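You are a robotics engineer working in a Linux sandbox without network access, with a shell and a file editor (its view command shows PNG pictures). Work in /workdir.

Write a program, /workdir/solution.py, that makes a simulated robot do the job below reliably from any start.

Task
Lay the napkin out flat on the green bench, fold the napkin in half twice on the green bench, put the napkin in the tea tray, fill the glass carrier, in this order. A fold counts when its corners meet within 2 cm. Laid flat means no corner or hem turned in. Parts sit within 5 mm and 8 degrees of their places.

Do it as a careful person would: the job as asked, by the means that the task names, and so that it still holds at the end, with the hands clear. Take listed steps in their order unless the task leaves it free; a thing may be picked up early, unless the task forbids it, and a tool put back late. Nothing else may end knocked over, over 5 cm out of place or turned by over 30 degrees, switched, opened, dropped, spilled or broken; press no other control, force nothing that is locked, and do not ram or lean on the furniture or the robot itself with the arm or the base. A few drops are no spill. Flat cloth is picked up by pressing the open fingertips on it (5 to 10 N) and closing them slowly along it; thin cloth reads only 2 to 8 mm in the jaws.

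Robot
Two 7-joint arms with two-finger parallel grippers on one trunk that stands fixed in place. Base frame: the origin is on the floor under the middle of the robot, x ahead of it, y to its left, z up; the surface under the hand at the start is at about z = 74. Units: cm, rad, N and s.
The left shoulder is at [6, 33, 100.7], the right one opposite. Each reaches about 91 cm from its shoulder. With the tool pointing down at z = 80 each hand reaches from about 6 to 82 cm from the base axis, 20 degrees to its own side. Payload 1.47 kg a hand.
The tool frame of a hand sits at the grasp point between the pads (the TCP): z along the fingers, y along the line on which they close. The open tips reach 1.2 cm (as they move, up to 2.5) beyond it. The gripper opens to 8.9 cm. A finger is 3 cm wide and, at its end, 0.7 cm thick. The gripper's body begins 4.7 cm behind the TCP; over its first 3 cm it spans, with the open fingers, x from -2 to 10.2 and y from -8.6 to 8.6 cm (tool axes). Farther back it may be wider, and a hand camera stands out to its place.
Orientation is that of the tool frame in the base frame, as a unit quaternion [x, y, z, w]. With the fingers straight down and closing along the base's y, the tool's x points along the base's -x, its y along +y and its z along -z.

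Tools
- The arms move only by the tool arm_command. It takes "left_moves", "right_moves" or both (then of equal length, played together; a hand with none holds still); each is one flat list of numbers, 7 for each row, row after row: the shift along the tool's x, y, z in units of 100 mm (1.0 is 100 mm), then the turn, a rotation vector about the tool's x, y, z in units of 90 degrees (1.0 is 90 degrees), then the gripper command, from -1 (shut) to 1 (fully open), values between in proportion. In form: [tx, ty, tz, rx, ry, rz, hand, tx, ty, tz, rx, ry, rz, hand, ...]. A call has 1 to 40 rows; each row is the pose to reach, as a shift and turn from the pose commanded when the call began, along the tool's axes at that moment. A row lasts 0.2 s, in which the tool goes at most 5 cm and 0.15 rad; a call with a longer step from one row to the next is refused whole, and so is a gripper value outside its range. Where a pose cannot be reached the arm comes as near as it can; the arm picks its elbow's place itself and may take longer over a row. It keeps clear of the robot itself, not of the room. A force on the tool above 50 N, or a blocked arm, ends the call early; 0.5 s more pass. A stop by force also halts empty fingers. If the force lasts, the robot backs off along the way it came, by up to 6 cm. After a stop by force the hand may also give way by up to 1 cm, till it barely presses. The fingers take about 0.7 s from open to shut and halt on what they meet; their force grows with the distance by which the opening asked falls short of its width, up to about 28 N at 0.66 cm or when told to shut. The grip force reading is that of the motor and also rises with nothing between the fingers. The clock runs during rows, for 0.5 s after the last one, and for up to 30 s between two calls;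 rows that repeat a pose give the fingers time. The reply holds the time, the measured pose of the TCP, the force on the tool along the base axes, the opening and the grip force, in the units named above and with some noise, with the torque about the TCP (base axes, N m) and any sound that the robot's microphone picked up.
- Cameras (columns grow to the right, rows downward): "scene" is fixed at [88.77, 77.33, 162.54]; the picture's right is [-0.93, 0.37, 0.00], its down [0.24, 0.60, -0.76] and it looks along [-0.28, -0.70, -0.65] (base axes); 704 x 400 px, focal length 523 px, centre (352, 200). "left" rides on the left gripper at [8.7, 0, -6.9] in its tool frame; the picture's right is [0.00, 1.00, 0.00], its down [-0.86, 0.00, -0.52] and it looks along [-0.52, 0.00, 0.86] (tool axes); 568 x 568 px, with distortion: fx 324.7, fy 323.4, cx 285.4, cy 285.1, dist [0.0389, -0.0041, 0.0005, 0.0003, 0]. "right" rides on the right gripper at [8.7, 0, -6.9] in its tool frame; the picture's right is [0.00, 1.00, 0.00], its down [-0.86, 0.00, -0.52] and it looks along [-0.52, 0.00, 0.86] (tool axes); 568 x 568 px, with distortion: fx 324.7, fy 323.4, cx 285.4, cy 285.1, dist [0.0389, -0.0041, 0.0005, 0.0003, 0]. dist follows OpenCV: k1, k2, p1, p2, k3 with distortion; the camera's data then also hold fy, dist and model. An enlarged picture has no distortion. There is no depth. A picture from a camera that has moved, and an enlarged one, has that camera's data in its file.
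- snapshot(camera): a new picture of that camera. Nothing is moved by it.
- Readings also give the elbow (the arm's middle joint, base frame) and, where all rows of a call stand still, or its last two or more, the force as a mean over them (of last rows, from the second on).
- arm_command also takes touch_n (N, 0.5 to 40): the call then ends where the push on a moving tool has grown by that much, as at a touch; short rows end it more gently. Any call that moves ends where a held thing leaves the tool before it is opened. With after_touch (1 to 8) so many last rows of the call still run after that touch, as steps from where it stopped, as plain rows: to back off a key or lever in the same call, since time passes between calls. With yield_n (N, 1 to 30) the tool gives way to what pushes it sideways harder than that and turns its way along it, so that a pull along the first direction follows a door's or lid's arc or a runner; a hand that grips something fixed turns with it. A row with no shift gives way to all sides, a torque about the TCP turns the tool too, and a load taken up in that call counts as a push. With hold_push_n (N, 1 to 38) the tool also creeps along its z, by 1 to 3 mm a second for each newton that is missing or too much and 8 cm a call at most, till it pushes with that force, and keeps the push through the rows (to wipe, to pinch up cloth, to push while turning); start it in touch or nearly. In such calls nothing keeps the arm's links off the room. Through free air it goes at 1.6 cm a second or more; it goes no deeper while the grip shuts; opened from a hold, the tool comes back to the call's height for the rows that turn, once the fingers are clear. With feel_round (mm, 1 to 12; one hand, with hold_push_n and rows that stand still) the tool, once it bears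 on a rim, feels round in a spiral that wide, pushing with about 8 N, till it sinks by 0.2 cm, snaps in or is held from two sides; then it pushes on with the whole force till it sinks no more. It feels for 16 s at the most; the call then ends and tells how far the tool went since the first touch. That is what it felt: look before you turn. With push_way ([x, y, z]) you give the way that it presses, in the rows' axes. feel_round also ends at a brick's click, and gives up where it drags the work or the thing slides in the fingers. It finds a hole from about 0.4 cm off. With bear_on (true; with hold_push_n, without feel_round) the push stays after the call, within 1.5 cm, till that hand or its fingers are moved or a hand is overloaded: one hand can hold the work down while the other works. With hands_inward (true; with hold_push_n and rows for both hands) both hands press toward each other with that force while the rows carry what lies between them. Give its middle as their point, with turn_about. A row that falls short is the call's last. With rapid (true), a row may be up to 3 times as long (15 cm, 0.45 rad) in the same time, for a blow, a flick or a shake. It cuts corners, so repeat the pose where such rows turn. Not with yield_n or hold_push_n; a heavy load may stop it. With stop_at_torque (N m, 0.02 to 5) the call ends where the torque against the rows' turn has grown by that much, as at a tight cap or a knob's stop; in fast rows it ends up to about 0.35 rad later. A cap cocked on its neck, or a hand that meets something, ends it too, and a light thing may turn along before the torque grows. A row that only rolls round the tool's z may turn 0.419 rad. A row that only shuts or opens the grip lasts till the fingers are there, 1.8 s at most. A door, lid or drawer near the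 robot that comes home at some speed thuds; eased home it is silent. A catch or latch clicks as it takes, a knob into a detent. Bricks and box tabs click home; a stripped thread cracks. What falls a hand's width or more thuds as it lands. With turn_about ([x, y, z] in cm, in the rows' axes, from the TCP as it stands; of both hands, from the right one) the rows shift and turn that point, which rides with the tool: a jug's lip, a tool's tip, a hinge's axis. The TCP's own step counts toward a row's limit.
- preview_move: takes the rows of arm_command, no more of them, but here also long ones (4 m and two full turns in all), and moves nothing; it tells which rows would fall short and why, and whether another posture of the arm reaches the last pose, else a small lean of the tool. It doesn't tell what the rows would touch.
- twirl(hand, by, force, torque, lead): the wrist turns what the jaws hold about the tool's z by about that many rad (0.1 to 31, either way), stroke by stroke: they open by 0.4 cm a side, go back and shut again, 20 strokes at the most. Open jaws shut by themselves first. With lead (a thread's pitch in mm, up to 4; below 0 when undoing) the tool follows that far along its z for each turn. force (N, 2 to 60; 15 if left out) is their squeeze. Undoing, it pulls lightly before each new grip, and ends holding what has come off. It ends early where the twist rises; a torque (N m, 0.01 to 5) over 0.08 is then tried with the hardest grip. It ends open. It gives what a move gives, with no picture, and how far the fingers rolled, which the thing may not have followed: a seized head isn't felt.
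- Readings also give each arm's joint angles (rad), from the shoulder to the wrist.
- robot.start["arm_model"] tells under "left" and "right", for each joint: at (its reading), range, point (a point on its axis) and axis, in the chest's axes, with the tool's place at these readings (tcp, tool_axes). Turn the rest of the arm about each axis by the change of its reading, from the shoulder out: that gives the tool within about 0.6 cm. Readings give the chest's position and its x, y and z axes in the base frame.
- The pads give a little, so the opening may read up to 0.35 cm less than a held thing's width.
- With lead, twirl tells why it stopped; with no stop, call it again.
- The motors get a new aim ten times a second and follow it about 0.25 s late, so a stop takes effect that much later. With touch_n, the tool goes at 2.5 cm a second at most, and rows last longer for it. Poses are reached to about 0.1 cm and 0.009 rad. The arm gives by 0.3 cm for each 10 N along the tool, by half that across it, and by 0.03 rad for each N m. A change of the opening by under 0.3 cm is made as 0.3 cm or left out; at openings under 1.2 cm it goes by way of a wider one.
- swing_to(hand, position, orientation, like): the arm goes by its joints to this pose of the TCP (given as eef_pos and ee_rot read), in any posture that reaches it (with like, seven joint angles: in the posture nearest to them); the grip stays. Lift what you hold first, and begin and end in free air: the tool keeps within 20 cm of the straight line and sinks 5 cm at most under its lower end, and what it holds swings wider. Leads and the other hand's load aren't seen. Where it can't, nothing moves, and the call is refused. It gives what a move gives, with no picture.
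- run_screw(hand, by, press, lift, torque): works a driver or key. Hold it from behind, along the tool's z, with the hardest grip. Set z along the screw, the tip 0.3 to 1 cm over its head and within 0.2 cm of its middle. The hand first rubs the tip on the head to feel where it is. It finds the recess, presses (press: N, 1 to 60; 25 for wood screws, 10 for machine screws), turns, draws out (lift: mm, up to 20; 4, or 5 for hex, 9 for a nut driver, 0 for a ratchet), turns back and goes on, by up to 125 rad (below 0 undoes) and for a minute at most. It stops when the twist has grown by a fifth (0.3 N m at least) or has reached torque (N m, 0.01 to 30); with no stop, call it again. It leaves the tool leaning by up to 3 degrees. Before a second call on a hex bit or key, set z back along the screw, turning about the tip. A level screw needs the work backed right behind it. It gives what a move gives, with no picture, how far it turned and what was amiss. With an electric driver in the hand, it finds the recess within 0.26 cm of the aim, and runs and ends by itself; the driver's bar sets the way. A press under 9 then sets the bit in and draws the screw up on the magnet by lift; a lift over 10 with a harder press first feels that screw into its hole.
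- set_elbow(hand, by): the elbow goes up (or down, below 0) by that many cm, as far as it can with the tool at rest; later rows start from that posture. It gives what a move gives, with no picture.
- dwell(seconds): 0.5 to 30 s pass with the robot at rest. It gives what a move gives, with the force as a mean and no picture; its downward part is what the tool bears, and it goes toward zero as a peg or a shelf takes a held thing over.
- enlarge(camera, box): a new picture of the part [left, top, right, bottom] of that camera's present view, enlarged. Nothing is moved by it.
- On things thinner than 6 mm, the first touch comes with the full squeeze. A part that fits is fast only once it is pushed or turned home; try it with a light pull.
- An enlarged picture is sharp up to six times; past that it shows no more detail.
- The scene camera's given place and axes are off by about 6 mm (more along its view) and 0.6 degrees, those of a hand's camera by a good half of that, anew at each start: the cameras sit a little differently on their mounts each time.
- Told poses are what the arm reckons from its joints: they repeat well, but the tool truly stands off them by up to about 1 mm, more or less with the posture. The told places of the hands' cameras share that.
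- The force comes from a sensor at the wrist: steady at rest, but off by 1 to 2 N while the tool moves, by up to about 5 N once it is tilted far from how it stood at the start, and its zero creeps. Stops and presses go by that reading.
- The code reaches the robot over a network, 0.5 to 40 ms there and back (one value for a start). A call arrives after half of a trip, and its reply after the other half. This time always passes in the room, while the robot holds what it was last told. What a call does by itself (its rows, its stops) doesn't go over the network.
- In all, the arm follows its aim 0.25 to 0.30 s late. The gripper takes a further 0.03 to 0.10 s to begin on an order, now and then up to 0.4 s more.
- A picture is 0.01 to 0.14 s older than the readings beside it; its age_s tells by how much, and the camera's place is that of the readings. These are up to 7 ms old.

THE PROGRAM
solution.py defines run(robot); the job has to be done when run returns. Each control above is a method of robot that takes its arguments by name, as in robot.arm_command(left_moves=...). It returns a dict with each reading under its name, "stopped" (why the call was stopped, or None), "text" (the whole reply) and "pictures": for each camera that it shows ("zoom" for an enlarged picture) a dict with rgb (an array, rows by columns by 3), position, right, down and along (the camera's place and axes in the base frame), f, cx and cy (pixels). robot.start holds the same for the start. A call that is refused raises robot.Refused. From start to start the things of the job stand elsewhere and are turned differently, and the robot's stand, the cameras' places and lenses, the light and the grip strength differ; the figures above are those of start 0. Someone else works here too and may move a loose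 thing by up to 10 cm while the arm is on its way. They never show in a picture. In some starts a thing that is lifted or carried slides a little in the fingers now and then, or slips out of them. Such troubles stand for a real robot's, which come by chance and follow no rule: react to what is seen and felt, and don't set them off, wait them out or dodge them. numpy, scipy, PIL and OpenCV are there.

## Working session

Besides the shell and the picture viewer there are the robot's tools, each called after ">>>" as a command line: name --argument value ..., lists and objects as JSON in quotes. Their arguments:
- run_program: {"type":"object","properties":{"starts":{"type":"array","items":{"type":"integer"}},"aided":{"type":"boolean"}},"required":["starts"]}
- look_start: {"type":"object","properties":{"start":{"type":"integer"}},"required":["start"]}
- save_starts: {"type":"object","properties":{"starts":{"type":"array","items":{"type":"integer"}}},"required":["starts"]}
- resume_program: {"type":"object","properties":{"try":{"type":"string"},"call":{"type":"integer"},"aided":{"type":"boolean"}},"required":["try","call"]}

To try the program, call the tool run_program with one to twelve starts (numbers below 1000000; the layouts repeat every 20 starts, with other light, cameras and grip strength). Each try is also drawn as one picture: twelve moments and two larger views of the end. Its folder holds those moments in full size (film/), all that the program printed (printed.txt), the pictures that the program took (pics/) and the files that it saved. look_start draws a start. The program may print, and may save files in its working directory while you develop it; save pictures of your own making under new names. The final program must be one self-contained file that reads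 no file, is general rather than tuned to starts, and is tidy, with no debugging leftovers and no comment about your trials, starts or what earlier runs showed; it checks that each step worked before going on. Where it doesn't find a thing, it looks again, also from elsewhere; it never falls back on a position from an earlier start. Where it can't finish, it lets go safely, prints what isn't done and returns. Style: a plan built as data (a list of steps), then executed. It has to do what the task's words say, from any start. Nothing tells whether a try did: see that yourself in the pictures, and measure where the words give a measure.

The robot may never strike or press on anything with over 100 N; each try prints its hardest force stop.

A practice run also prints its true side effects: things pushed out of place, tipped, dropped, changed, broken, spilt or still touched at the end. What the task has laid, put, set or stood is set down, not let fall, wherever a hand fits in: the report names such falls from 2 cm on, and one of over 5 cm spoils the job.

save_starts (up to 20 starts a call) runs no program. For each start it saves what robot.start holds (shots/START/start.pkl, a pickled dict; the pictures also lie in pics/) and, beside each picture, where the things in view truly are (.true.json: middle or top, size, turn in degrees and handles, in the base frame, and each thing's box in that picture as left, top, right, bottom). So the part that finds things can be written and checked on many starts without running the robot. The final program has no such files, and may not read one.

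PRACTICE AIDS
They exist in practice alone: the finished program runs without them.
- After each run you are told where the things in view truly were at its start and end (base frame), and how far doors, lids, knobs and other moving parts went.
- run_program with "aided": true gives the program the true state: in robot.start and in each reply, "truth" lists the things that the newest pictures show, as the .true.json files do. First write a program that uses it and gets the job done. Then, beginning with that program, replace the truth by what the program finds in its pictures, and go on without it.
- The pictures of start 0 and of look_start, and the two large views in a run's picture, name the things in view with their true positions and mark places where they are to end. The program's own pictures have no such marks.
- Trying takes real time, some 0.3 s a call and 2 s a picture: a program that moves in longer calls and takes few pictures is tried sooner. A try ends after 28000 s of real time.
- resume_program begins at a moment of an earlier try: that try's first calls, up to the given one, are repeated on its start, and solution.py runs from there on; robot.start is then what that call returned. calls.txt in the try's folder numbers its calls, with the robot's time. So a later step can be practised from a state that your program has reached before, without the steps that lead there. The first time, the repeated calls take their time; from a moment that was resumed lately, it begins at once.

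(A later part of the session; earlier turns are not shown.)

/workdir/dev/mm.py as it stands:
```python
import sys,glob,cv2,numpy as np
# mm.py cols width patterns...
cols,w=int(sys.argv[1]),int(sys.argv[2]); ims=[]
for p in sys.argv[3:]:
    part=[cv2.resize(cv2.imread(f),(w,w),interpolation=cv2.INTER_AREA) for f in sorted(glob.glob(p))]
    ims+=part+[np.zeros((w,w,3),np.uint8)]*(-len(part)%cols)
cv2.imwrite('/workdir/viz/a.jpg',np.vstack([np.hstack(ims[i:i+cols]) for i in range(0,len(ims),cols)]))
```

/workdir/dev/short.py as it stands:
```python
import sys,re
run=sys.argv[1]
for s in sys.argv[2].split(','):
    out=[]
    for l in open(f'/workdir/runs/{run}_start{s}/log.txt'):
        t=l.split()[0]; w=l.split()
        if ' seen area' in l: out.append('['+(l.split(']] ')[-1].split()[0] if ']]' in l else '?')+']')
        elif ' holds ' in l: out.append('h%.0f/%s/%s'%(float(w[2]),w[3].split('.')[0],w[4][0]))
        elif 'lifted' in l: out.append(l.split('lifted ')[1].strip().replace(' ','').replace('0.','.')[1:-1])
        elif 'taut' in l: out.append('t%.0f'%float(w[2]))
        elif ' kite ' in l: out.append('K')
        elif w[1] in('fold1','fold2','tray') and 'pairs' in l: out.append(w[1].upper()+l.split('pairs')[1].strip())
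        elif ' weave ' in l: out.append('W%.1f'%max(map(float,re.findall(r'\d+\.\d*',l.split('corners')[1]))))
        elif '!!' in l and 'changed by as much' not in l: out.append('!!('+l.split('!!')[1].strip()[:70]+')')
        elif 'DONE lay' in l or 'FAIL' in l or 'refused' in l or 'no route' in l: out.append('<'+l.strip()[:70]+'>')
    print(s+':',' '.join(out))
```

```bash
cd /workdir && sed -i "s/elif 'DONE lay' in l or/elif 'UNFOLD' in l or 'MOVED' in l or 'DONE lay' in l or/" dev/short.py && python3 dev/short.py 074 107,111,117,120,108,106,114,119,102,103,105,113
```

```text
107: [0.17] h30/None/a .2 K [0.41] h9/180/h .17 t28 [0.88] h10/0/h .0,.2 [0.85] h18/0/h .17 t22 [0.93] [0.97] W3.7 h14/0/h .17,.17 t25 [0.93] h14/0/h .17,.2 t26 [0.98] [1.0] W0.5 [0.98] W0.5 <251 DONE lay_flat> .17,.2 FOLD1[1.16 1.63 35.02] !!(stopped in row 1 (right hand): the held thing left the tool; the comma) FOLD2[1.23 1.88 5.] <327 UNFOLD stack> .17 h1/0/h .2 t29 <352 MOVED chai glass [43.7, -10.3, 76.4] 85 call 196> <356 MOVED chai glass [43.7, -8.3, 76.4] 85 call 197> [0.82] h10/180/h !!(left hand out of reach, approached as far as the arm can: row 8 (row 8) !!(left hand out of reach, approached as far as the arm can: row 1 (row 1) [0.82] h11/180/h .0,.17 <400 FAIL a glass or the carrier has been moved> <459 FAIL the tray, the carrier or the glasses were not found> <529 FAIL the tray, the carrier or the glasses were not found> <592 FAIL the tray, the carrier or the glasses were not found> <654 FAIL the tray, the carrier or the glasses were not found> [0.78] h14/174/h .2,.23 t16 !!(stopped in row 16 (left hand): the held thing left the tool; the comma) K [0.42] h30/174/a K [0.38] h32/174/a .2 t31 [0.51] [0.51] h44/None/a .17 K [0.4] <840 FAIL the napkin did not come to lie flat>
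111: [0.17] h31/None/a .16 K [0.57] h24/180/a K [0.59] h23/0/a .13 t42 [0.48] h26/0/a .23 t34 [0.46] h7/180/h !!(stopped in row 2 (left hand): the held thing left the tool; the comman) .0 [0.45] h14/180/h .0 !!(left hand out of reach, approached as far as the arm can: row 2 (row 2) [0.45] h21/180/h .21 t28 [0.92] h10/180/h .29,.21 t26 [0.94] h10/0/h .21,.21 t23 [0.89] h12/180/h .16,.23 t24 [0.82] h6/0/h .21,.23 t27 [0.73] h7/180/h .23,.16 t26 [0.93] h9/0/h .21,.16 t24 [0.91] [0.93] h9/0/h .21,.21 t27 [0.97] [0.97] W1.3 h8/180/h .08,.21 [0.94] h14/180/h .16 t28 [0.97] [0.99] W1.3 h6/0/h .21,.23 t26 [0.96] [0.98] W1.2 h7/180/h .23,.0 [0.94] h7/0/h .21 t26 [0.98] [0.98] W1.4 h6/180/h !!(stopped in row 2 (left hand): the held thing left the tool; the comman) .0,.21 [0.94] h13/0/h [0.97] [0.97] W1.4 h4/180/h .16,.21 t27 [0.96] [0.96] W1.7 h6/0/h .05,.21 [0.92] h11/180/h [0.95] [0.96] W1.4 h6/180/h .0,.21 [0.92] h11/0/h .16 t28 [0.52] h27/180/a .83,.21 t42 [0.41] <854 FAIL the napkin did not come to lie flat>
117: [0.17] h31/None/a .2 K [0.5] h7/180/h .0 [0.5] h13/180/h .2 t27 [0.99] [0.99] W0.6 [0.96] W0.6 <148 DONE lay_flat> .16,.2 FOLD1[0.37 1.73 34.3] FOLD2[1.65 1.86 5.55] <217 UNFOLD stack> .2 h4/0/h .16 t31 [0.62] h4/180/h .2,.24 t27 [0.95] [0.95] h6/180/h .24,.2 t27 [0.96] h6/0/h .16,.2 t26 [0.94] [0.97] W2.0 h8/0/h .2,.16 t27 [0.95] [0.98] W2.0 h7/180/h .24,.16 t29 [0.96] h11/180/h .92,.2 t28 [0.98] h7/0/h .2,.16 t27 [0.96] h6/0/h .2,.2 t27 [0.97] [0.99] W2.0 h10/0/h .16,.16 t27 [0.93] [0.99] W1.6 h12/0/h .2,.92 t28 [0.96] [1.0] W1.4 h7/180/h .2,.16 t29 [0.97] [1.0] W1.5 h6/0/h .2,.16 t28 [0.96] [1.0] W1.5 h6/0/h .2,.16 t27 [0.96] <845 FAIL the napkin did not come to lie flat>
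120: [0.17] h31/None/a .24 K [0.54] h8/180/h .19 t28 [0.97] [1.0] W0.7 [0.98] W0.6 <136 DONE lay_flat> <148 MOVED tea tray [53.2, -53.5, 75.1] 0 call 93> .16,.19 <162 FAIL the napkin slipped from the fingers or caught on something> !!(stopped in row 2 (left hand): the held thing left the tool; the comman) [0.53] h14/182/h !!(stopped in row 2 (left hand): the held thing left the tool; the comman) .0,.16 [0.5] h26/2/a K [0.36] h22/182/a K [0.31] h7/2/h .16 t26 [0.48] [0.48] h26/182/a .35,.29 t28 [0.6] h17/182/h [0.61] h24/2/a .08,.24 [0.58] h27/182/a K [0.3] h27/2/a K [0.29] h24/2/a .19 t36 [0.52] h7/182/h .16,.16 t26 [0.81] h7/2/h .29,.19 t25 [0.95] [0.97] W0.6 [0.95] W0.6 [0.96] W0.6 <451 DONE lay_flat> .19,.19 FOLD1[3.12 3.19 33.92] <485 UNFOLD strip> h5/2/h .19,.16 t30 [0.98] [0.99] W0.5 [0.97] W0.5 [0.98] W0.5 <568 DONE lay_flat> .19,.13 FOLD1[2.45 6.2 33.92] <606 UNFOLD strip> [0.5] h25/2/a .35,.19 t32 [0.53] h7/182/h .19 t29 [0.93] [0.97] W1.7 h1/2/h .99,.16 t29 [0.93] [0.98] W0.6 [0.96] W0.6 [0.96] W0.6 <771 DONE lay_flat> .16,.19 FOLD1[3.13 3.14 33.22] <807 UNFOLD strip> h6/2/h .19,.16 t29 [0.91] <833 FAIL the napkin did not come to lie flat>
108: [0.17] h31/None/a .19 K [0.55] h15/0/h [0.57] h10/0/h .19,.19 t28 [0.92] [0.98] W1.3 h7/0/h .15,.15 t27 [0.96] h10/0/h .19,.19 t27 [0.98] [1.0] W1.4 h10/0/h .23,.19 t27 [0.95] [0.98] W1.3 h13/0/h .19,.19 t27 [0.95] [0.99] W1.3 h13/0/h .15,.23 t27 [0.96] [1.0] W1.1 h15/0/h .19,.15 t27 [0.95] [0.99] W1.3 h16/0/h .19,.23 t27 [0.95] [0.99] W1.1 h18/0/h .19,.19 t27 [0.95] [0.95] [0.95] W0.9 [0.96] W1.0 <633 DONE lay_flat> .15,.19 FOLD1[2.83 5.83 34.11] <673 UNFOLD strip> h2/0/h .27,.23 t27 [0.95] h8/0/h .19,.19 t28 [0.94] h12/0/h .19,.19 [0.94] h12/0/h .19,.15 t26 [0.94] h7/0/h .19,.19 t27 [0.94] h12/180/h .19,.19 t28 [0.96]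 <843 FAIL the napkin did not come to lie flat>
106: [0.17] h31/None/a .2 K !!(left hand out of reach, approached as far as the arm can: row 1 (row 1) [0.35] h7/180/h .16 t30 [0.98] [0.99] [0.99] W0.5 [0.99] W0.5 <115 DONE lay_flat> .2,.2 FOLD1[0.42 0.81 34.61] FOLD2[1.21 1.21 4.58] <189 UNFOLD stack> .0 .2 h1/0/h .0 [0.29] h26/0/a K [0.52] h25/180/a K [0.47] h25/180/a .23 t42 [0.45] h11/0/h [0.46] h7/0/h .2,.23 t28 [0.97] [1.0] W0.5 [0.95] W0.5 <348 DONE lay_flat> .2,.2 FOLD1[0.81 1.97 34.29] FOLD2[1.22 1.4 4.96] <423 UNFOLD stack> .0 .23 h5/0/h .0 [0.25] h34/0/a K [0.32] h10/180/h .23 t30 [0.34] h26/0/a .39,.2 t25 [0.53] h10/180/h [0.53] h5/180/h .2,.2 t28 [0.59] h25/180/a .27,.23 t30 [0.48] h7/0/h .16 t30 !!(stopped in row 11 (left hand): the held thing left the tool; the comma) K [0.4] h30/180/a .23 t25 [0.44] h7/180/h .2 t25 [0.8] h13/180/h .16,.2 t23 [0.75] h5/180/h .2,.16 !!(left hand out of reach, approached as far as the arm can: row 6 (row 6) !!(left hand out of reach, approached as far as the arm can: row 2 (row 2) [0.46] h12/180/h .23,.23 t19 [0.66] h8/0/h .2,.23 t21 [0.6] [0.6] h15/0/h .0,.0 [0.59] h13/180/h .16,.23 t28 [0.94] <850 FAIL the napkin did not come to lie flat>
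114: [0.17] h30/None/a .19 K [0.5] h26/180/a K [0.46] h6/180/h .19 t29 [0.97] [0.97] [0.98] W0.6 [0.95] W0.5 <148 DONE lay_flat> <154 FAIL there is no room for the first fold> [0.95] [0.97] W0.5 <181 DONE lay_flat> <187 FAIL there is no room for the first fold> [0.97] [0.96] W0.6 <215 DONE lay_flat> <221 FAIL there is no room for the first fold> [0.96] [0.96] W0.6 [0.96] W0.5 <264 DONE lay_flat> <271 FAIL there is no room for the first fold> [0.96] [0.97] W0.6 <297 DONE lay_flat> <302 FAIL there is no room for the first fold> [0.97] [0.96] W0.6 <333 DONE lay_flat> <339 FAIL there is no room for the first fold> [0.96] [0.96] W0.6 <370 DONE lay_flat> <376 FAIL there is no room for the first fold> [0.96] [0.97] W0.6 [0.96] W0.6 <421 DONE lay_flat> <427 FAIL there is no room for the first fold>
119: [0.17] h31/None/a .2 K [0.39] h14/180/h .2 t28 [0.97] h6/180/h .23,.23 t27 [0.98] h8/0/h .17,.2 t26 [0.98] h8/180/h .0,.23 [0.96] h13/180/h .2 t26 [0.97] h6/180/h .2,.2 t26 [0.98] h7/180/h .17,.23 t28 [0.97] h8/0/h .17,.2 t26 [0.98] h7/180/h !!(stopped in row 2 (left hand): the held thing left the tool; the comman) .0,.2 [0.95] h13/180/h [0.97] [0.98] W2.0 h8/180/h .2,.2 t28 [0.94] h7/180/h .2,.23 t27 [0.96] h7/0/h .17,.2 t27 [0.94] h7/180/h .17,.23 t27 [0.96] h8/0/h .17,.2 t26 [0.97] h6/180/h .17,.23 t28 [0.95] h9/180/h .23,.2 t27 [0.94] [0.98] W1.8 h8/0/h .17,.2 t26 [0.97] h8/180/h .2,.17 t27 !!(left hand out of reach, approached as far as the arm can: row 2 (row 2) K [0.16] [0.16] h47/None/a .32 K [0.24] h32/180/a .2 t24 [0.35] h26/0/a .32 t26 [0.48] h25/0/a .32 t25 [0.53] h23/0/a [0.55] h24/0/a .17,.29 t26 [0.55] h22/0/a .2 t41 [0.35] h5/0/h .23 t42 [0.44] h29/180/a .23,.2 t20 [0.8] <831 FAIL the napkin did not come to lie flat>
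102: [0.17] h30/None/a .2 K [0.56] h24/6/a K [0.57] h22/6/a .2 t42 [0.48] h7/186/h !!(left hand out of reach, approached as far as the arm can: row 6 (row 6) !!(left hand out of reach, approached as far as the arm can: row 1 (row 1) [0.48] h13/186/h !!(left hand out of reach, approached as far as the arm can: row 7 (row 7) !!(left hand out of reach, approached as far as the arm can: row 1 (row 1) [0.48] h19/186/h !!(left hand out of reach, approached as far as the arm can: row 7 (row 7) !!(left hand out of reach, approached as far as the arm can: row 1 (row 1) [0.48] h23/6/a .36 t36 [0.45] h7/186/h .16 t29 <147 MOVED chai glass [32.2, 6.9, 78.2] 8 call 83> [0.9] [0.9] h6/6/h .24,.2 t25 [0.98] h8/6/h .28,.16 t26 [0.98] h12/6/h .24,.16 t26 [0.94] h14/6/h .24,.2 t26 [0.94] h15/6/h .2,.16 t26 [0.95] h18/6/h .24,.24 t25 [0.96] h18/6/h .2,.16 t26 [0.95] h22/6/h .2,.2 t24 [0.99] h21/6/h .2,.24 t24 <457 MOVED chai glass [33.7, 5.7, 78.4] 20 call 237> <462 MOVED chai glass [38.3, 4.0, 76.5] 84 call 239> [0.91] [0.93] h10/186/h <510 MOVED chai glass [43.7, 8.0, 78.0] 0 call 263> .2,.16 t22 [0.87] <561 FAIL a glass or the carrier has been moved> <623 FAIL the tray, the carrier or the glasses were not found> <699 FAIL the tray, the carrier or the glasses were not found> <774 FAIL the tray, the carrier or the glasses were not found> <852 FAIL the tray, the carrier or the glasses were not found>
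103: [0.17] h31/None/a .16 K [0.38] h25/0/a K [0.47] h6/180/h .0 [0.46] h13/180/h .2 t30 [0.39] [0.39] h29/180/a .33,.2 t28 [0.48] h24/180/a .2 t33 [0.6] h4/0/h .2 t33 [0.43] [0.43] h25/180/a .16,.2 t27 [0.5] h26/180/a .23 t25 [0.54] h10/0/h .16 t31 [0.71] h6/180/h .23,.16 t29 [0.95] [0.97] W0.5 [0.98] W0.6 <370 DONE lay_flat> .16,.2 FOLD1[1.77 2.33 35.31] <412 UNFOLD strip> h0/0/h .16,.23 t29 [0.96] h4/180/h .23,.23 t26 [0.94] [0.99] W0.6 [0.96] W0.6 <510 DONE lay_flat> .2,.2 FOLD1[0.94 1.1 34.35] FOLD2[1.33 2.02 5.11] <594 UNFOLD stack> .0 .2 h4/0/h .16 t34 [0.44] h5/180/h .04,.2 [0.52] h24/0/a K [0.45] h25/180/a K [0.4] h16/0/h [0.41] h11/0/h .0,.2 [0.39] h21/0/h .2 t27 [0.77] h13/0/h .16,.96 t24 [0.84] [0.84] h11/0/h .2,.29 t23 [0.85] h10/180/h .23,.23 t27 [0.96] [0.98] W1.2 <850 FAIL the napkin did not come to lie flat>
105: [0.17] h31/None/a .2 K [0.44] h9/180/h .16 t28 [0.98] [1.0] W0.6 [0.97] W0.6 <114 DONE lay_flat> .16,.2 FOLD1[1.93 2.47 35.91] <156 UNFOLD strip> h0/0/h .04,.0 [0.24] [0.24] h31/None/a <175 no route 0.59 1.0> [0.24] [0.24] h35/None/a <184 MOVED chai glass [48.1, 23.8, 78.0] 0 call 111> <187 MOVED chai glass [48.7, 24.3, 78.0] 0 call 113> <189 no route -0.74 1.0> <195 no route -1.04 1.0> [0.38] h48/None/a <196 no route -2.71 0.78> <196 no route -0.05 0.78> <198 no route -1.90 1.0> <198 no route 0.63 1.0> <198 no route -1.69 1.0> <200 FAIL a glass or the carrier has been moved> <228 no route -0.02 1.0> <228 no route -4.29 1.0> [0.38] h49/None/a <231 no route -1.96 1.0> [0.38] <233 no route 0.16 1.0> <233 no route -2.13 1.0> [0.38] [0.38] h49/None/a <237 no route -1.52 0.82> <237 no route 0.12 0.82> [0.38] <240 no route 0.71 1.0> <240 no route -1.66 1.0> [0.38] [0.38] h49/None/a <244 no route -1.81 1.0> <244 no route 0.23 1.0> [0.38] h49/None/a <247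 no route -3.25 1.0> [0.38] <249 no route 0.34 1.0> <249 no route -2.00 1.0> [0.38] [0.38] h49/None/a <254 no route -3.24 0.89> <254 no route 0.24 0.89> [0.38] <256 no route 0.90 1.0> <256 no route -1.45 1.0> [0.38] [0.38] h49/None/a <260 no route -2.53 1.0> <260 no route -0.08 1.0> [0.38] h50/None/a <263 no route -2.52 1.0> [0.38] <265 no route 0.18 1.0> <265 no route -2.17 1.0> [0.38] [0.38] h50/None/a <270 no route -2.11 0.81> <270 no route 0.16 0.81> [0.38] h50/None/a <272 no route -2.36 1.0> [0.38] <275 no route 0.46 1.0> <275 no route -1.88 1.0> [0.38] [0.38] h50/None/a <279 no route -1.64 0.92> <279 no route 0.26 0.92> [0.38] <282 no route 0.94 1.0> <282 no route -1.41 1.0> [0.38] [0.38] h53/None/a <298 no route 0.49 1.0> [0.38] <304 no route 0.75 1.0> <304 no route -1.63 1.0> [0.38] [0.38] h54/None/a <318 no route 0.66 1.0> [0.38] <324 no route 0.94 1.0> <324 no route -1.35 1.0> [0.38] [0.38] h54/None/a <328 no route -2.17 1.0> <328 no route 0.26 1.0> [0.38] h55/None/a <331 no route -2.12 1.0> [0.38] <333 no route 0.47 1.0> <333 no route -1.80 1.0> [0.38] [0.38] h54/None/a <350 no route 0.70 1.0> [0.38] h50/None/a <356 no route -3.25 1.0> [0.38] <357 no route 0.41 1.0> <357 no route -1.82 1.0> [0.38] [0.38] h54/None/a <373 no route 0.61 1.0> [0.38] <380 no route 0.93 1.0> <380 no route -1.40 1.0> [0.38] [0.38] h55/None/a <383 no route -2.43 1.0> <383 no route 0.26 1.0> [0.38] h55/None/a <386 no route -3.23 1.0> [0.38] <388 no route 0.46 1.0> <388 no route -1.84 1.0> [0.38] [0.38] h55/None/a <391 no route -2.66 0.82> <391 no route 0.21 0.82> [0.38] <393 no route 0.79 1.0> <393 no route -1.54 1.0> [0.38] [0.38] h55/None/a <396 no route -2.57 1.0> <396 no route 0.14 1.0> [0.38] <398 no route 0.61 1.0> <398 no route -1.70 1.0> [0.38] [0.38] h55/None/a <402 no route -3.13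 1.0> <402 no route 0.12 1.0> [0.38] h57/None/a [0.38] <423 no route 0.40 1.0> <423 no route -2.01 1.0> [0.38] [0.38] h56/None/a <426 no route -2.60 1.0> <426 no route 0.33 1.0> [0.38] h60/None/a <429 no route -2.48 1.0> [0.38] <432 no route 0.49 1.0> <432 no route -1.88 1.0> [0.38] [0.38] h56/None/a <436 no route -2.80 1.0> <436 no route 0.44 1.0> [0.38] [0.38] <441 no route 0.28 0.42> [0.38] h56/None/a <442 no route -2.31 1.0> [0.38] h44/None/a <459 no route 0.85 1.0> [0.38] <466 no route -3.73 1.0> [0.38] <467 no route 0.23 0.65> [0.38] h60/None/a [0.38] h61/None/a <488 no route -2.42 1.0> [0.38] <489 no route 0.04 1.0> <489 no route -2.25 1.0> [0.38] [0.38] h59/None/a <503 no route 0.40 1.0> [0.38] <510 no route 0.77 1.0> <510 no route -1.50 1.0> [0.38] [0.38] h60/None/a <524 no route 0.45 1.0> [0.38] <530 no route 0.63 1.0> <530 no route -1.74 1.0> [0.38] [0.38] h61/None/a <534 no route -2.12 1.0> <534 no route 0.54 1.0> [0.38] [0.38] <538 no route 0.34 0.60> [0.38] h62/None/a <541 no route -0.69 1.0> [0.38] h50/None/a <543 no route -2.20 0.56> [0.38] <546 no route -0.39 0.49> <546 no route -2.81 0.49> [0.38] [0.38] h56/None/a <562 no route 0.33 1.0> [0.38] h56/None/a <569 no route -2.46 1.0> [0.38] <570 no route 0.12 1.0> <570 no route -2.15 1.0> [0.38] [0.38] h61/None/a <574 no route -2.49 0.83> <574 no route 0.28 0.83> [0.38] h56/None/a <577 no route -3.23 1.0> [0.38] <579 no route 0.28 1.0> <579 no route -1.96 1.0> [0.38] [0.38] h61/None/a <582 no route -3.15 0.73> <582 no route 0.18 0.73> [0.38] <584 no route 0.91 1.0> <584 no route -1.37 1.0> [0.38] [0.38] h61/None/a <588 no route -2.60 1.0> <588 no route 0.25 1.0> [0.38] <591 no route 0.71 1.0> <591 no route -1.57 1.0> [0.38] [0.38] h62/None/a <594 no route -2.04 1.0> <594 no route 0.15 1.0> [0.38] h64/None/a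 [0.38] <614 no route 0.32 1.0> <614 no route -1.96 1.0> [0.38] [0.38] h62/None/a <617 no route -2.35 1.0> <617 no route 0.34 1.0> [0.38] <620 no route 0.92 1.0> <620 no route -1.41 1.0> [0.38] [0.38] h66/None/a <638 no route 0.43 1.0> [0.38] <643 no route 0.65 1.0> <643 no route -1.69 1.0> [0.38] [0.38] h66/None/a <657 no route 0.64 1.0> [0.38] h62/None/a <663 no route -3.06 1.0> [0.38] <664 no route 0.37 1.0> <664 no route -1.89 1.0> [0.38] [0.38] h62/None/a <668 no route -2.69 0.95> <668 no route 0.36 0.95> [0.38] h62/None/a <671 no route -2.37 1.0> [0.38] <674 no route 0.45 1.0> <674 no route -1.80 1.0> [0.38] [0.38] h65/None/a <689 no route 0.63 1.0> [0.38] h66/None/a <696 no route -2.50 1.0> [0.38] <697 no route 0.35 1.0> <697 no route -1.90 1.0> [0.38] !!(right hand out of reach, approached as far as the arm can: row 1 (row ) !!(right hand out of reach, approached as far as the arm can: row 1 (row ) <703 no route 0.29 1.0> [0.38] h49/None/a <705 no route -2.86 1.0> [0.38] <708 no route 0.93 1.0> <708 no route -1.29 1.0> [0.38] [0.38] h66/None/a <725 no route 0.76 1.0> [0.38] [0.38] <733 no route 0.26 0.58> <735 no route -0.89 1.0> [0.38] <740 no route -4.75 1.0> <740 no route -4.49 1.0> <740 no route -4.91 1.0> <740 no route -4.40 1.0> <740 no route -1.97 1.0> <740 no route 0.71 1.0> [0.38] <742 FAIL the napkin was not found> [0.38] <744 no route -3.64 1.0> [0.38] <745 no route 0.53 0.86> [0.38] h67/None/a <747 no route -2.97 1.0> [0.38] <750 no route 0.98 1.0> <750 no route -1.31 1.0> [0.38] [0.38] h67/None/a <754 no route -1.93 1.0> <754 no route 0.20 1.0> [0.38] <757 no route 0.75 1.0> <757 no route -1.56 1.0> [0.38] [0.38] h67/None/a <761 no route -3.40 1.0> <761 no route 0.21 1.0> [0.38] <763 no route 0.87 1.0> <763 no route -1.39 1.0> [0.38] [0.38] h67/None/a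 <767 no route -2.33 1.0> <767 no route 0.14 1.0> [0.38] h69/None/a [0.38] <789 no route 0.35 1.0> <789 no route -1.89 1.0> [0.38] [0.38] h67/None/a <792 no route -2.80 0.77> <792 no route 0.18 0.77> [0.38] h68/None/a <795 no route -2.34 1.0> [0.38] <797 no route 0.33 1.0> <797 no route -1.89 1.0> [0.38] [0.38] h68/None/a <801 no route -2.40 0.81> <801 no route 0.27 0.81> [0.38] <804 no route 0.86 1.0> <804 no route -1.45 1.0> [0.38] [0.38] h68/None/a <807 no route -1.84 1.0> <807 no route 0.20 1.0> [0.38] h72/None/a <810 no route -2.72 1.0> [0.38] <812 no route 0.30 1.0> <812 no route -1.92 1.0> [0.38] [0.38] h71/None/a <829 no route 0.53 1.0> [0.38] <835 no route 0.74 1.0> <835 no route -1.44 1.0> [0.38] [0.38] <838 FAIL the napkin did not come to lie flat>
113: [0.17] h31/None/a .2 K [0.4] h6/0/h .2 t26 [0.98] [1.0] W0.5 [0.95] h3/0/h .23,.17 t26 [0.96] [0.99] W0.5 [0.94] h3/0/h .17,.17 t28 [0.94] h10/180/h .23,.2 t27 [0.97] h6/0/h .2,.2 t27 [0.96] [0.99] W0.4 <328 DONE lay_flat> .2,.2 FOLD1[0.83 0.85 34.17] FOLD2[1.02 1.5 2.9] <409 UNFOLD stack> .0 .2 h4/0/h .2 t28 [0.86] h11/180/h .2,.2 t25 [0.91] h3/0/h .2,.2 t27 [0.97] [1.0] W1.2 h3/0/h .23,.13 t29 [0.96] [0.98] W1.3 h6/0/h !!(stopped in row 2 (left hand): the held thing left the tool; the comman) .0,.2 [0.95] h14/0/h [0.99] [0.98] W1.2 h7/0/h .17,.2 t27 [0.92] [0.96] W3.5 h6/180/h .2,.17 t23 [0.92] h9/0/h .17,.17 t27 [0.94] [0.98] W2.8 h7/0/h .2,.23 t26 [0.97] [0.98] W1.3 <854 FAIL the napkin did not come to lie flat>
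```

```bash
cd /workdir && for s in 107 117 120 108 106 103 105 113; do echo "== $s"; grep -E "EXP|skew|weaves|hung way|landed|fold1 call|fold2 call|gathered|shut" runs/074_start$s/log.txt | sed 's/until: 830, //; s/hem2: 1.2, //; s/call [0-9]* //; s/, aside3.*//' | cut -c1-150; done
```

```text
== 107
18 EXP {shift1: 0.3, shift2: 0.35, dskew: 0.6
236 skew 0.79 wanted -0.4
251 skew -0.36 wanted -0.4
257 weaves [(100, [2.89, 0.46], [50.68, -27.16]), (100, [2.89, 0.46], [50.19, -27.47])]
271 hung way 180 [[59.2, -9.9, 76.9], [56.9, -43.4, 76.5], [59.4, -44.3, 76.7], [59.4, -11.2, 77.6]] 0.1 93.2 pairs [1.49 2.66 34.4]
276 landed [[49.0, -9.4, 74.2], [49.7, -43.4, 74.1], [50.2, -44.4, 74.4], [49.6, -10.9, 74.4]] 0.53 75.8 pairs [1.16 1.63 35.02]
289 fold1 [[49.0, -9.4, 74.2], [49.7, -43.4, 74.1], [50.2, -44.4, 74.4], [49.6, -10.9, 74.4]] 0.53 75.4 pairs [1.16 1.63 35.02]
299 gathered [(1.59, 9.4), (1.68, 9.0)] [[48.1, -10.4, 74.3], [50.5, -40.8, 74.1], [51.0, -41.7, 74.3], [50.3, -13.3, 74.4]] 0.46 77.3 pairs [1.05 3.6
302 shut [0.67, 0.2] [[48.0, -10.4, 74.3], [49.9, -40.6, 74.1], [50.5, -41.1, 74.5], [50.2, -13.3, 74.4]] 0.46 77.5 pairs [0.88 3.64 30.8]
305 hung way 269 [[47.8, -11.6, 74.1], [49.2, -12.1, 76.2], [50.2, -13.8, 76.5], [50.4, -10.3, 77.2]] 0.06 93.2 pairs [1.99 2.38 4.25]
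311 landed [[46.1, -18.3, 74.1], [47.4, -20.9, 74.1], [49.4, -22.1, 74.1], [48.8, -21.4, 74.9]] 0.26 77.7 pairs [1.22 1.69 5.03]
327 fold2 [[46.7, -18.2, 74.2], [47.8, -20.9, 74.2], [49.7, -22.2, 74.1], [49.3, -21.6, 75.1]] 0.29 76.1 pairs [1.23 1.88 5.]
361 EXP {shift1: 0.6, shift2: -0.15, dskew: 0
718 EXP {shift1: 0.6, shift2: 0.35, dskew: -0.6
== 117
39 EXP {shift1: 0.3, shift2: -0.15, dskew: -0.6
134 skew 0.59 wanted -1.6
148 skew -1.75 wanted -1.6
154 weaves [(100, [2.89, 0.46], [50.04, -15.22]), (100, [2.89, 0.46], [50.05, -15.29])]
164 hung way 180 [[58.2, 4.4, 76.1], [57.7, -29.0, 76.6], [59.5, -29.6, 76.8], [58.9, 1.7, 76.5]] 0.12 93.3 pairs [1.91 2.82 34.03]
168 landed [[49.6, 5.0, 74.1], [48.9, -29.1, 74.1], [49.7, -29.5, 74.2], [48.6, 4.0, 74.3]] 0.51 76.9 pairs [0.9 1.43 34.5]
181 fold1 [[49.3, 4.8, 74.1], [48.6, -29.2, 74.1], [48.8, -29.5, 74.2], [47.8, 4.1, 74.6]] 0.51 76.7 pairs [0.37 1.73 34.3]
189 gathered [(1.8, 10.8), (1.8, 10.5)] [[49.5, 2.5, 74.1], [49.2, -26.7, 74.1], [49.5, -27.0, 74.2], [48.1, 1.7, 74.6]] 0.45 76.8 pairs [0.44 1.69 29
191 shut [0.28, 0.2] [[48.7, 2.4, 74.1], [48.7, -26.7, 74.1], [48.9, -27.0, 74.2], [47.8, 1.0, 74.4]] 0.43 77.6 pairs [0.37 1.69 29.4]
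194 hung way 270 [[47.1, 3.6, 74.1], [48.8, 1.0, 76.5], [48.6, -0.1, 76.6], [50.1, 4.8, 76.9]] 0.08 93.2 pairs [1.12 3.93 5.13]
200 landed [[45.8, -4.2, 74.1], [47.6, -7.5, 74.1], [48.8, -9.0, 74.1], [49.0, -6.8, 74.1]] 0.26 77.7 pairs [1.57 1.92 5.66]
217 fold2 [[47.3, -4.1, 74.1], [48.6, -7.6, 74.1], [49.7, -9.1, 74.1], [50.2, -7.2, 74.1]] 0.29 77.6 pairs [1.65 1.86 5.55]
253 EXP {shift1: 0.3, shift2: 0.35, dskew: 0
== 120
44 EXP {shift1: 0.3, shift2: -0.15, dskew: 0.6
122 skew 0.74 wanted -0.4
136 skew -0.55 wanted -0.4
142 weaves [(100, [2.89, 0.46], [50.06, -20.83]), (100, [2.89, 0.46], [50.26, -20.73])]
158 hung way 180 [[59.6, -2.2, 75.6], [57.3, -35.6, 77.6], [59.3, -36.7, 77.0], [59.5, -3.2, 74.9]] 0.14 93.2 pairs [1.22 2.36 34.53]
164 EXP {shift1: 0.6, shift2: -0.15, dskew: -0.6
421 skew 1.91 wanted -1.6
436 skew -0.62 wanted -1.6
456 weaves [(100, [2.89, 0.46], [51.19, -19.69]), (100, [2.89, 0.46], [51.38, -19.69])]
470 hung way 182 [[59.0, -1.4, 75.4], [59.4, -2.7, 78.6], [59.8, -34.5, 77.4], [58.5, -34.7, 74.6]] 0.12 93.0 pairs [3.09 3.48 33.31]
475 landed [[50.4, -1.7, 74.1], [47.6, -2.3, 74.7], [49.8, -35.1, 74.8], [52.6, -35.4, 74.1]] 0.5 75.8 pairs [2.9 2.93 33.77]
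485 fold1 [[50.5, -2.0, 74.1], [47.5, -2.7, 74.6], [48.5, -35.6, 74.8], [51.6, -35.9, 74.1]] 0.52 76.0 pairs [3.12 3.19 33.92]
509 EXP {shift1: 0.6, shift2: 0.35, dskew: -0.6
538 skew 0.91 wanted -1.6
552 skew -0.95 wanted -1.6
574 weaves [(100, [2.89, 0.46], [50.73, -19.91]), (100, [2.89, 0.46], [50.43, -20.03])]
589 hung way 182 [[59.2, -2.1, 76.7], [60.5, -4.4, 78.6], [59.5, -33.2, 74.9], [54.3, -34.6, 78.0]] 0.15 93.3 pairs [3.25 6.21 32.89]
594 landed [[48.9, -2.1, 74.1], [48.1, -3.9, 75.4], [52.0, -34.5, 74.2], [46.0, -36.1, 74.1]] 0.49 76.9 pairs [2.36 6.21 34.12]
606 fold1 [[47.9, -1.9, 74.1], [47.2, -3.7, 75.6], [52.6, -33.9, 74.1], [46.7, -35.8, 74.1]] 0.5 76.6 pairs [2.45 6.2 33.92]
606 EXP {shift1: 0.6, shift2: -0.15, dskew: 0
743 skew -0.96 wanted 1.8
758 skew 0.91 wanted 1.8
777 weaves [(100, [0.46, 0.46], [49.54, -20.51]), (100, [0.46, 0.46], [49.04, -20.84])]
792 hung way 182 [[59.6, -4.1, 76.2], [61.1, -35.5, 79.0], [59.1, -34.7, 75.7], [56.8, -5.7, 77.2]] 0.11 93.2 pairs [3.38 3.94 31.56]
796 landed [[50.5, -4.3, 74.1], [48.6, -36.4, 75.2], [51.4, -35.2, 74.4], [48.1, -3.3, 74.1]] 0.47 76.1 pairs [2.6 3.15 33.12]
807 fold1 [[51.6, -4.9, 74.1], [48.9, -36.5, 75.1], [51.7, -35.3, 74.4], [48.9, -3.3, 74.1]] 0.5 75.8 pairs [3.13 3.14 33.22]
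827 EXP {shift1: 0.3, shift2: -0.15, dskew: 0.6
== 108
52 EXP {shift1: 0.3, shift2: 0.35, dskew: -0.6
618 skew 0.27 wanted -1.6
633 skew -1.50 wanted -1.6
638 weaves [(100, [2.89, 0.46], [53.82, -18.98]), (100, [2.89, 0.46], [53.74, -18.95])]
657 hung way 180 [[56.5, -0.7, 76.8], [57.6, -34.4, 76.4], [59.4, -33.6, 79.1], [62.1, -5.5, 81.7]] 0.12 93.2 pairs [3.34 8.85 33.72]
662 landed [[49.2, -0.3, 74.1], [50.0, -34.4, 74.1], [47.5, -33.5, 75.3], [43.8, -2.2, 75.0]] 0.49 76.3 pairs [2.92 5.79 34.11]
673 fold1 [[49.2, -0.3, 74.1], [50.2, -34.4, 74.1], [47.8, -33.5, 75.3], [43.8, -2.3, 75.0]] 0.5 76.6 pairs [2.83 5.83 34.11]
694 EXP {shift1: 0.6, shift2: -0.15, dskew: -0.6
== 106
18 EXP {shift1: 0.6, shift2: -0.15, dskew: 0.6
100 skew 0.45 wanted -0.4
115 skew -0.75 wanted -0.4
123 weaves [(100, [2.89, 0.46], [50.03, -30.7]), (100, [2.89, 0.46], [49.9, -30.77])]
138 hung way 180 [[55.6, -11.4, 77.1], [58.4, -45.3, 76.4], [59.4, -45.4, 77.0], [57.1, -13.6, 78.7]] 0.14 93.1 pairs [1.17 3.11 34.21]
142 landed [[49.2, -11.2, 74.2], [50.1, -45.4, 74.1], [50.0, -45.8, 74.1], [49.0, -12.0, 74.2]] 0.52 75.7 pairs [0.41 0.82 34.61]
153 fold1 [[49.2, -11.2, 74.2], [50.1, -45.4, 74.1], [50.0, -45.8, 74.2], [49.1, -12.0, 74.2]] 0.53 76.0 pairs [0.42 0.81 34.61]
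163 gathered [(1.79, 10.3), (1.79, 8.2)] [[48.1, -12.4, 74.2], [50.8, -42.9, 74.1], [50.7, -43.3, 74.1], [49.9, -14.4, 74.1]] 0.46 76.8 pairs [0.41 2.
165 shut [0.27, 0.23] [[47.6, -12.6, 74.2], [50.3, -42.9, 74.1], [50.2, -43.2, 74.1], [49.7, -14.9, 74.1]] 0.45 77.3 pairs [0.32 3.12 30.71]
168 hung way 271 [[47.0, -13.9, 74.1], [49.0, -15.0, 76.6], [49.1, -15.2, 76.6], [50.3, -11.5, 76.6]] 0.07 93.2 pairs [0.22 3.39 4.79]
173 landed [[46.9, -19.5, 74.1], [48.9, -22.2, 74.1], [49.6, -23.2, 74.1], [50.0, -22.0, 74.1]] 0.26 77.7 pairs [1.12 1.22 4.58]
189 fold2 [[47.8, -19.3, 74.1], [49.5, -22.2, 74.1], [50.2, -23.2, 74.1], [50.7, -22.1, 74.2]] 0.29 76.2 pairs [1.21 1.21 4.58]
216 EXP {shift1: 0.6, shift2: -0.15, dskew: -0.6
332 skew 0.97 wanted -1.6
348 skew -1.11 wanted -1.6
355 weaves [(100, [0.46, 2.89], [48.74, -26.51]), (100, [0.46, 2.89], [48.64, -26.51])]
367 hung way 180 [[58.8, -47.0, 77.3], [58.4, -13.2, 78.0], [57.0, -13.8, 76.1], [58.3, -47.3, 76.7]] 0.11 92.7 pairs [0.84 2.44 34.12]
371 landed [[49.6, -46.3, 74.2], [46.5, -12.5, 74.2], [48.9, -13.1, 74.1], [50.0, -46.9, 74.1]] 0.48 76.2 pairs [0.73 2.48 34.58]
382 fold1 [[49.9, -46.3, 74.2], [47.8, -12.8, 74.3], [49.7, -13.3, 74.1], [50.3, -47.0, 74.1]] 0.52 75.6 pairs [0.81 1.97 34.29]
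394 gathered [(1.68, 9.9), (1.72, 9.2)] [[50.5, -43.9, 74.2], [48.1, -15.2, 74.2], [50.1, -15.7, 74.1], [51.0, -44.4, 74.1]] 0.44 77.1 pairs [0.71 2.0
396 shut [1.09, 0.23] [[49.7, -43.6, 74.2], [48.2, -15.6, 74.2], [50.3, -16.4, 74.1], [50.2, -44.1, 74.1]] 0.42 77.1 pairs [0.71 2.25 28.57]
398 hung way 271 [[48.5, -15.7, 77.2], [45.5, -13.7, 74.5], [49.2, -16.0, 76.3], [48.7, -15.8, 76.8]] 0.08 92.5 pairs [0.46 0.73 4.71]
404 landed [[48.7, -25.0, 74.1], [45.1, -21.3, 74.2], [49.8, -22.7, 74.1], [48.7, -23.6, 74.1]] 0.26 77.5 pairs [1.4 1.42 5.16]
423 fold2 [[48.6, -25.0, 74.1], [44.9, -21.7, 74.2], [49.5, -22.9, 74.1], [48.5, -23.6, 74.1]] 0.29 77.0 pairs [1.22 1.4 4.96]
451 EXP {shift1: 0.6, shift2: 0.1, dskew: 0.6
== 103
46 EXP {shift1: 0.6, shift2: 0.35, dskew: 0.6
358 skew 0.48 wanted -0.4
370 skew -0.09 wanted -0.4
376 weaves [(100, [0.46, 2.89], [47.47, -18.42]), (100, [0.46, 2.89], [47.56, -18.23])]
395 hung way 180 [[59.5, -38.7, 78.3], [59.2, -4.9, 76.6], [58.9, -3.4, 77.2], [55.8, -35.3, 77.3]] 0.13 92.9 pairs [1.64 5.12 35.32]
400 landed [[48.6, -38.2, 74.1], [48.9, -4.5, 74.7], [47.4, -2.7, 74.3], [49.0, -36.5, 74.1]] 0.48 76.2 pairs [1.75 2.38 35.52]
412 fold1 [[48.5, -38.2, 74.1], [49.2, -4.7, 74.8], [47.8, -2.9, 74.3], [49.0, -36.5, 74.1]] 0.51 76.3 pairs [1.77 2.33 35.31]
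435 EXP {shift1: 0.3, shift2: 0.35, dskew: 0
496 skew 2.00 wanted -1.0
510 skew -0.88 wanted -1.0
516 weaves [(100, [0.46, 2.89], [47.74, -19.57]), (100, [0.46, 2.89], [47.83, -19.38])]
537 hung way 180 [[57.7, -38.4, 77.5], [60.2, -5.0, 77.1], [60.0, -4.5, 77.0], [55.6, -36.9, 77.6]] 0.11 93.3 pairs [0.55 2.58 33.98]
542 landed [[47.7, -39.1, 74.4], [50.1, -5.4, 74.9], [49.8, -4.6, 74.5], [47.2, -38.2, 74.1]] 0.48 76.2 pairs [0.94 1.07 34.56]
556 fold1 [[48.0, -39.0, 74.4], [50.1, -5.5, 75.0], [49.8, -4.7, 74.6], [47.3, -38.2, 74.1]] 0.51 76.2 pairs [0.94 1.1 34.35]
564 gathered [(1.89, 10.0), (1.79, 9.4)] [[48.8, -36.4, 74.4], [50.1, -8.1, 74.9], [49.8, -7.4, 74.6], [48.1, -35.6, 74.1]] 0.43 76.9 pairs [0.82 1.1 
570 shut [0.29, 0.29] [[47.2, -36.6, 74.4], [50.2, -8.8, 74.9], [49.7, -7.6, 74.5], [46.6, -35.8, 74.1]] 0.41 77.1 pairs [1.04 1.36 29.11]
572 hung way 266 [[48.0, -8.0, 75.1], [50.8, -3.1, 78.6], [49.5, -3.2, 76.8], [46.8, -5.7, 75.5]] 0.08 93.1 pairs [2.22 2.62 6.64]
578 landed [[46.1, -13.5, 74.9], [49.3, -16.0, 75.0], [48.1, -14.2, 74.9], [44.9, -13.5, 75.1]] 0.24 77.4 pairs [1.22 2.12 5.06]
594 fold2 [[46.0, -13.5, 74.9], [49.1, -16.1, 75.1], [48.0, -14.4, 75.1], [44.7, -13.5, 75.2]] 0.28 76.6 pairs [1.33 2.02 5.11]
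636 EXP {shift1: 0.3, shift2: 0.1, dskew: -0.6
== 105
22 EXP {shift1: 0.6, shift2: 0.35, dskew: -0.6
100 skew 0.59 wanted -1.6
114 skew -1.20 wanted -1.6
120 weaves [(100, [2.89, 0.46], [50.19, -18.35]), (100, [2.89, 0.46], [50.27, -18.53])]
139 hung way 180 [[57.0, 2.8, 78.3], [55.9, -30.8, 77.1], [59.5, -33.0, 78.7], [58.1, 0.0, 77.6]] 0.16 93.2 pairs [3.09 4.51 35.89]
144 landed [[48.5, 2.2, 74.7], [47.1, -31.9, 74.1], [48.0, -33.7, 74.1], [49.6, 0.1, 74.2]] 0.51 75.7 pairs [2.01 2.42 35.91]
156 fold1 [[48.5, 2.2, 74.7], [47.1, -31.9, 74.1], [47.8, -33.7, 74.1], [49.7, 0.1, 74.2]] 0.52 75.4 pairs [1.93 2.47 35.91]
165 EXP {shift1: 0.6, shift2: 0.1, dskew: -0.6
221 EXP {shift1: 0.3, shift2: -0.15, dskew: 0.6
742 EXP {shift1: 0.3, shift2: 0.1, dskew: 0.6
== 113
45 EXP {shift1: 0.3, shift2: 0.35, dskew: 0.6
127 skew -0.71 wanted 2.4
196 skew -0.71 wanted 2.4
334 weaves [(100, [2.89, 0.46], [49.81, -14.97]), (100, [2.89, 0.46], [50., -15.05])]
350 hung way 180 [[58.4, 3.7, 76.9], [58.0, -30.1, 77.4], [58.2, -30.6, 76.7], [58.8, 2.8, 77.0]] 0.09 93.2 pairs [0.88 0.99 34.3]
355 landed [[47.6, 4.2, 74.2], [48.5, -29.9, 74.2], [49.7, -29.8, 74.4], [46.9, 3.6, 74.2]] 0.48 76.5 pairs [0.92 1.22 34.11]
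367 fold1 [[47.6, 4.2, 74.2], [48.9, -29.8, 74.2], [49.7, -29.9, 74.4], [47.0, 3.6, 74.2]] 0.51 75.5 pairs [0.83 0.85 34.17]
378 gathered [(1.85, 9.7), (1.82, 9.2)] [[48.1, 1.6, 74.1], [49.1, -27.1, 74.3], [49.9, -27.2, 74.5], [47.5, 1.0, 74.2]] 0.43 76.6 pairs [0.83 0.85 28
385 shut [0.33, 0.33] [[48.5, 1.0, 74.2], [48.5, -27.0, 74.3], [49.3, -27.1, 74.5], [47.7, 0.6, 74.2]] 0.42 77.2 pairs [0.83 0.89 28.11]
387 hung way 273 [[47.4, 3.4, 75.6], [46.0, 1.0, 76.5], [47.3, 0.3, 76.7], [46.5, 3.4, 76.3]] 0.06 93.0 pairs [1.14 1.49 3.29]
392 landed [[48.2, -5.6, 75.3], [45.9, -7.0, 74.1], [48.5, -7.2, 74.3], [47.5, -6.2, 75.1]] 0.23 77.2 pairs [0.94 1.62 2.95]
409 fold2 [[48.6, -5.7, 75.3], [46.3, -6.9, 74.0], [48.7, -7.2, 74.3], [47.8, -6.3, 75.1]] 0.26 76.2 pairs [1.02 1.5 2.9]
451 EXP {shift1: 0.6, shift2: 0.35, dskew: 0
```

```bash
cd /workdir && python3 dev/mm.py 6 330 'runs/074_start*/d*_fold1.jpg' 'runs/074_start*/d*_fold2.jpg'; ls runs/074_start*/d*_fold[12].jpg | tr '\n' ' ' | sed 's/runs\/074_start//g'
```

```text
103/d34_fold1.jpg 103/d45_fold1.jpg 103/d48_fold2.jpg 105/d12_fold1.jpg 106/d13_fold1.jpg 106/d16_fold2.jpg 106/d32_fold1.jpg 106/d35_fold2.jpg 107/d24_fold1.jpg 107/d27_fold2.jpg 108/d46_fold1.jpg 113/d27_fold1.jpg 113/d30_fold2.jpg 117/d14_fold1.jpg 117/d17_fold2.jpg 120/d43_fold1.jpg 120/d52_fold1.jpg 120/d70_fold1.jpg 
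```

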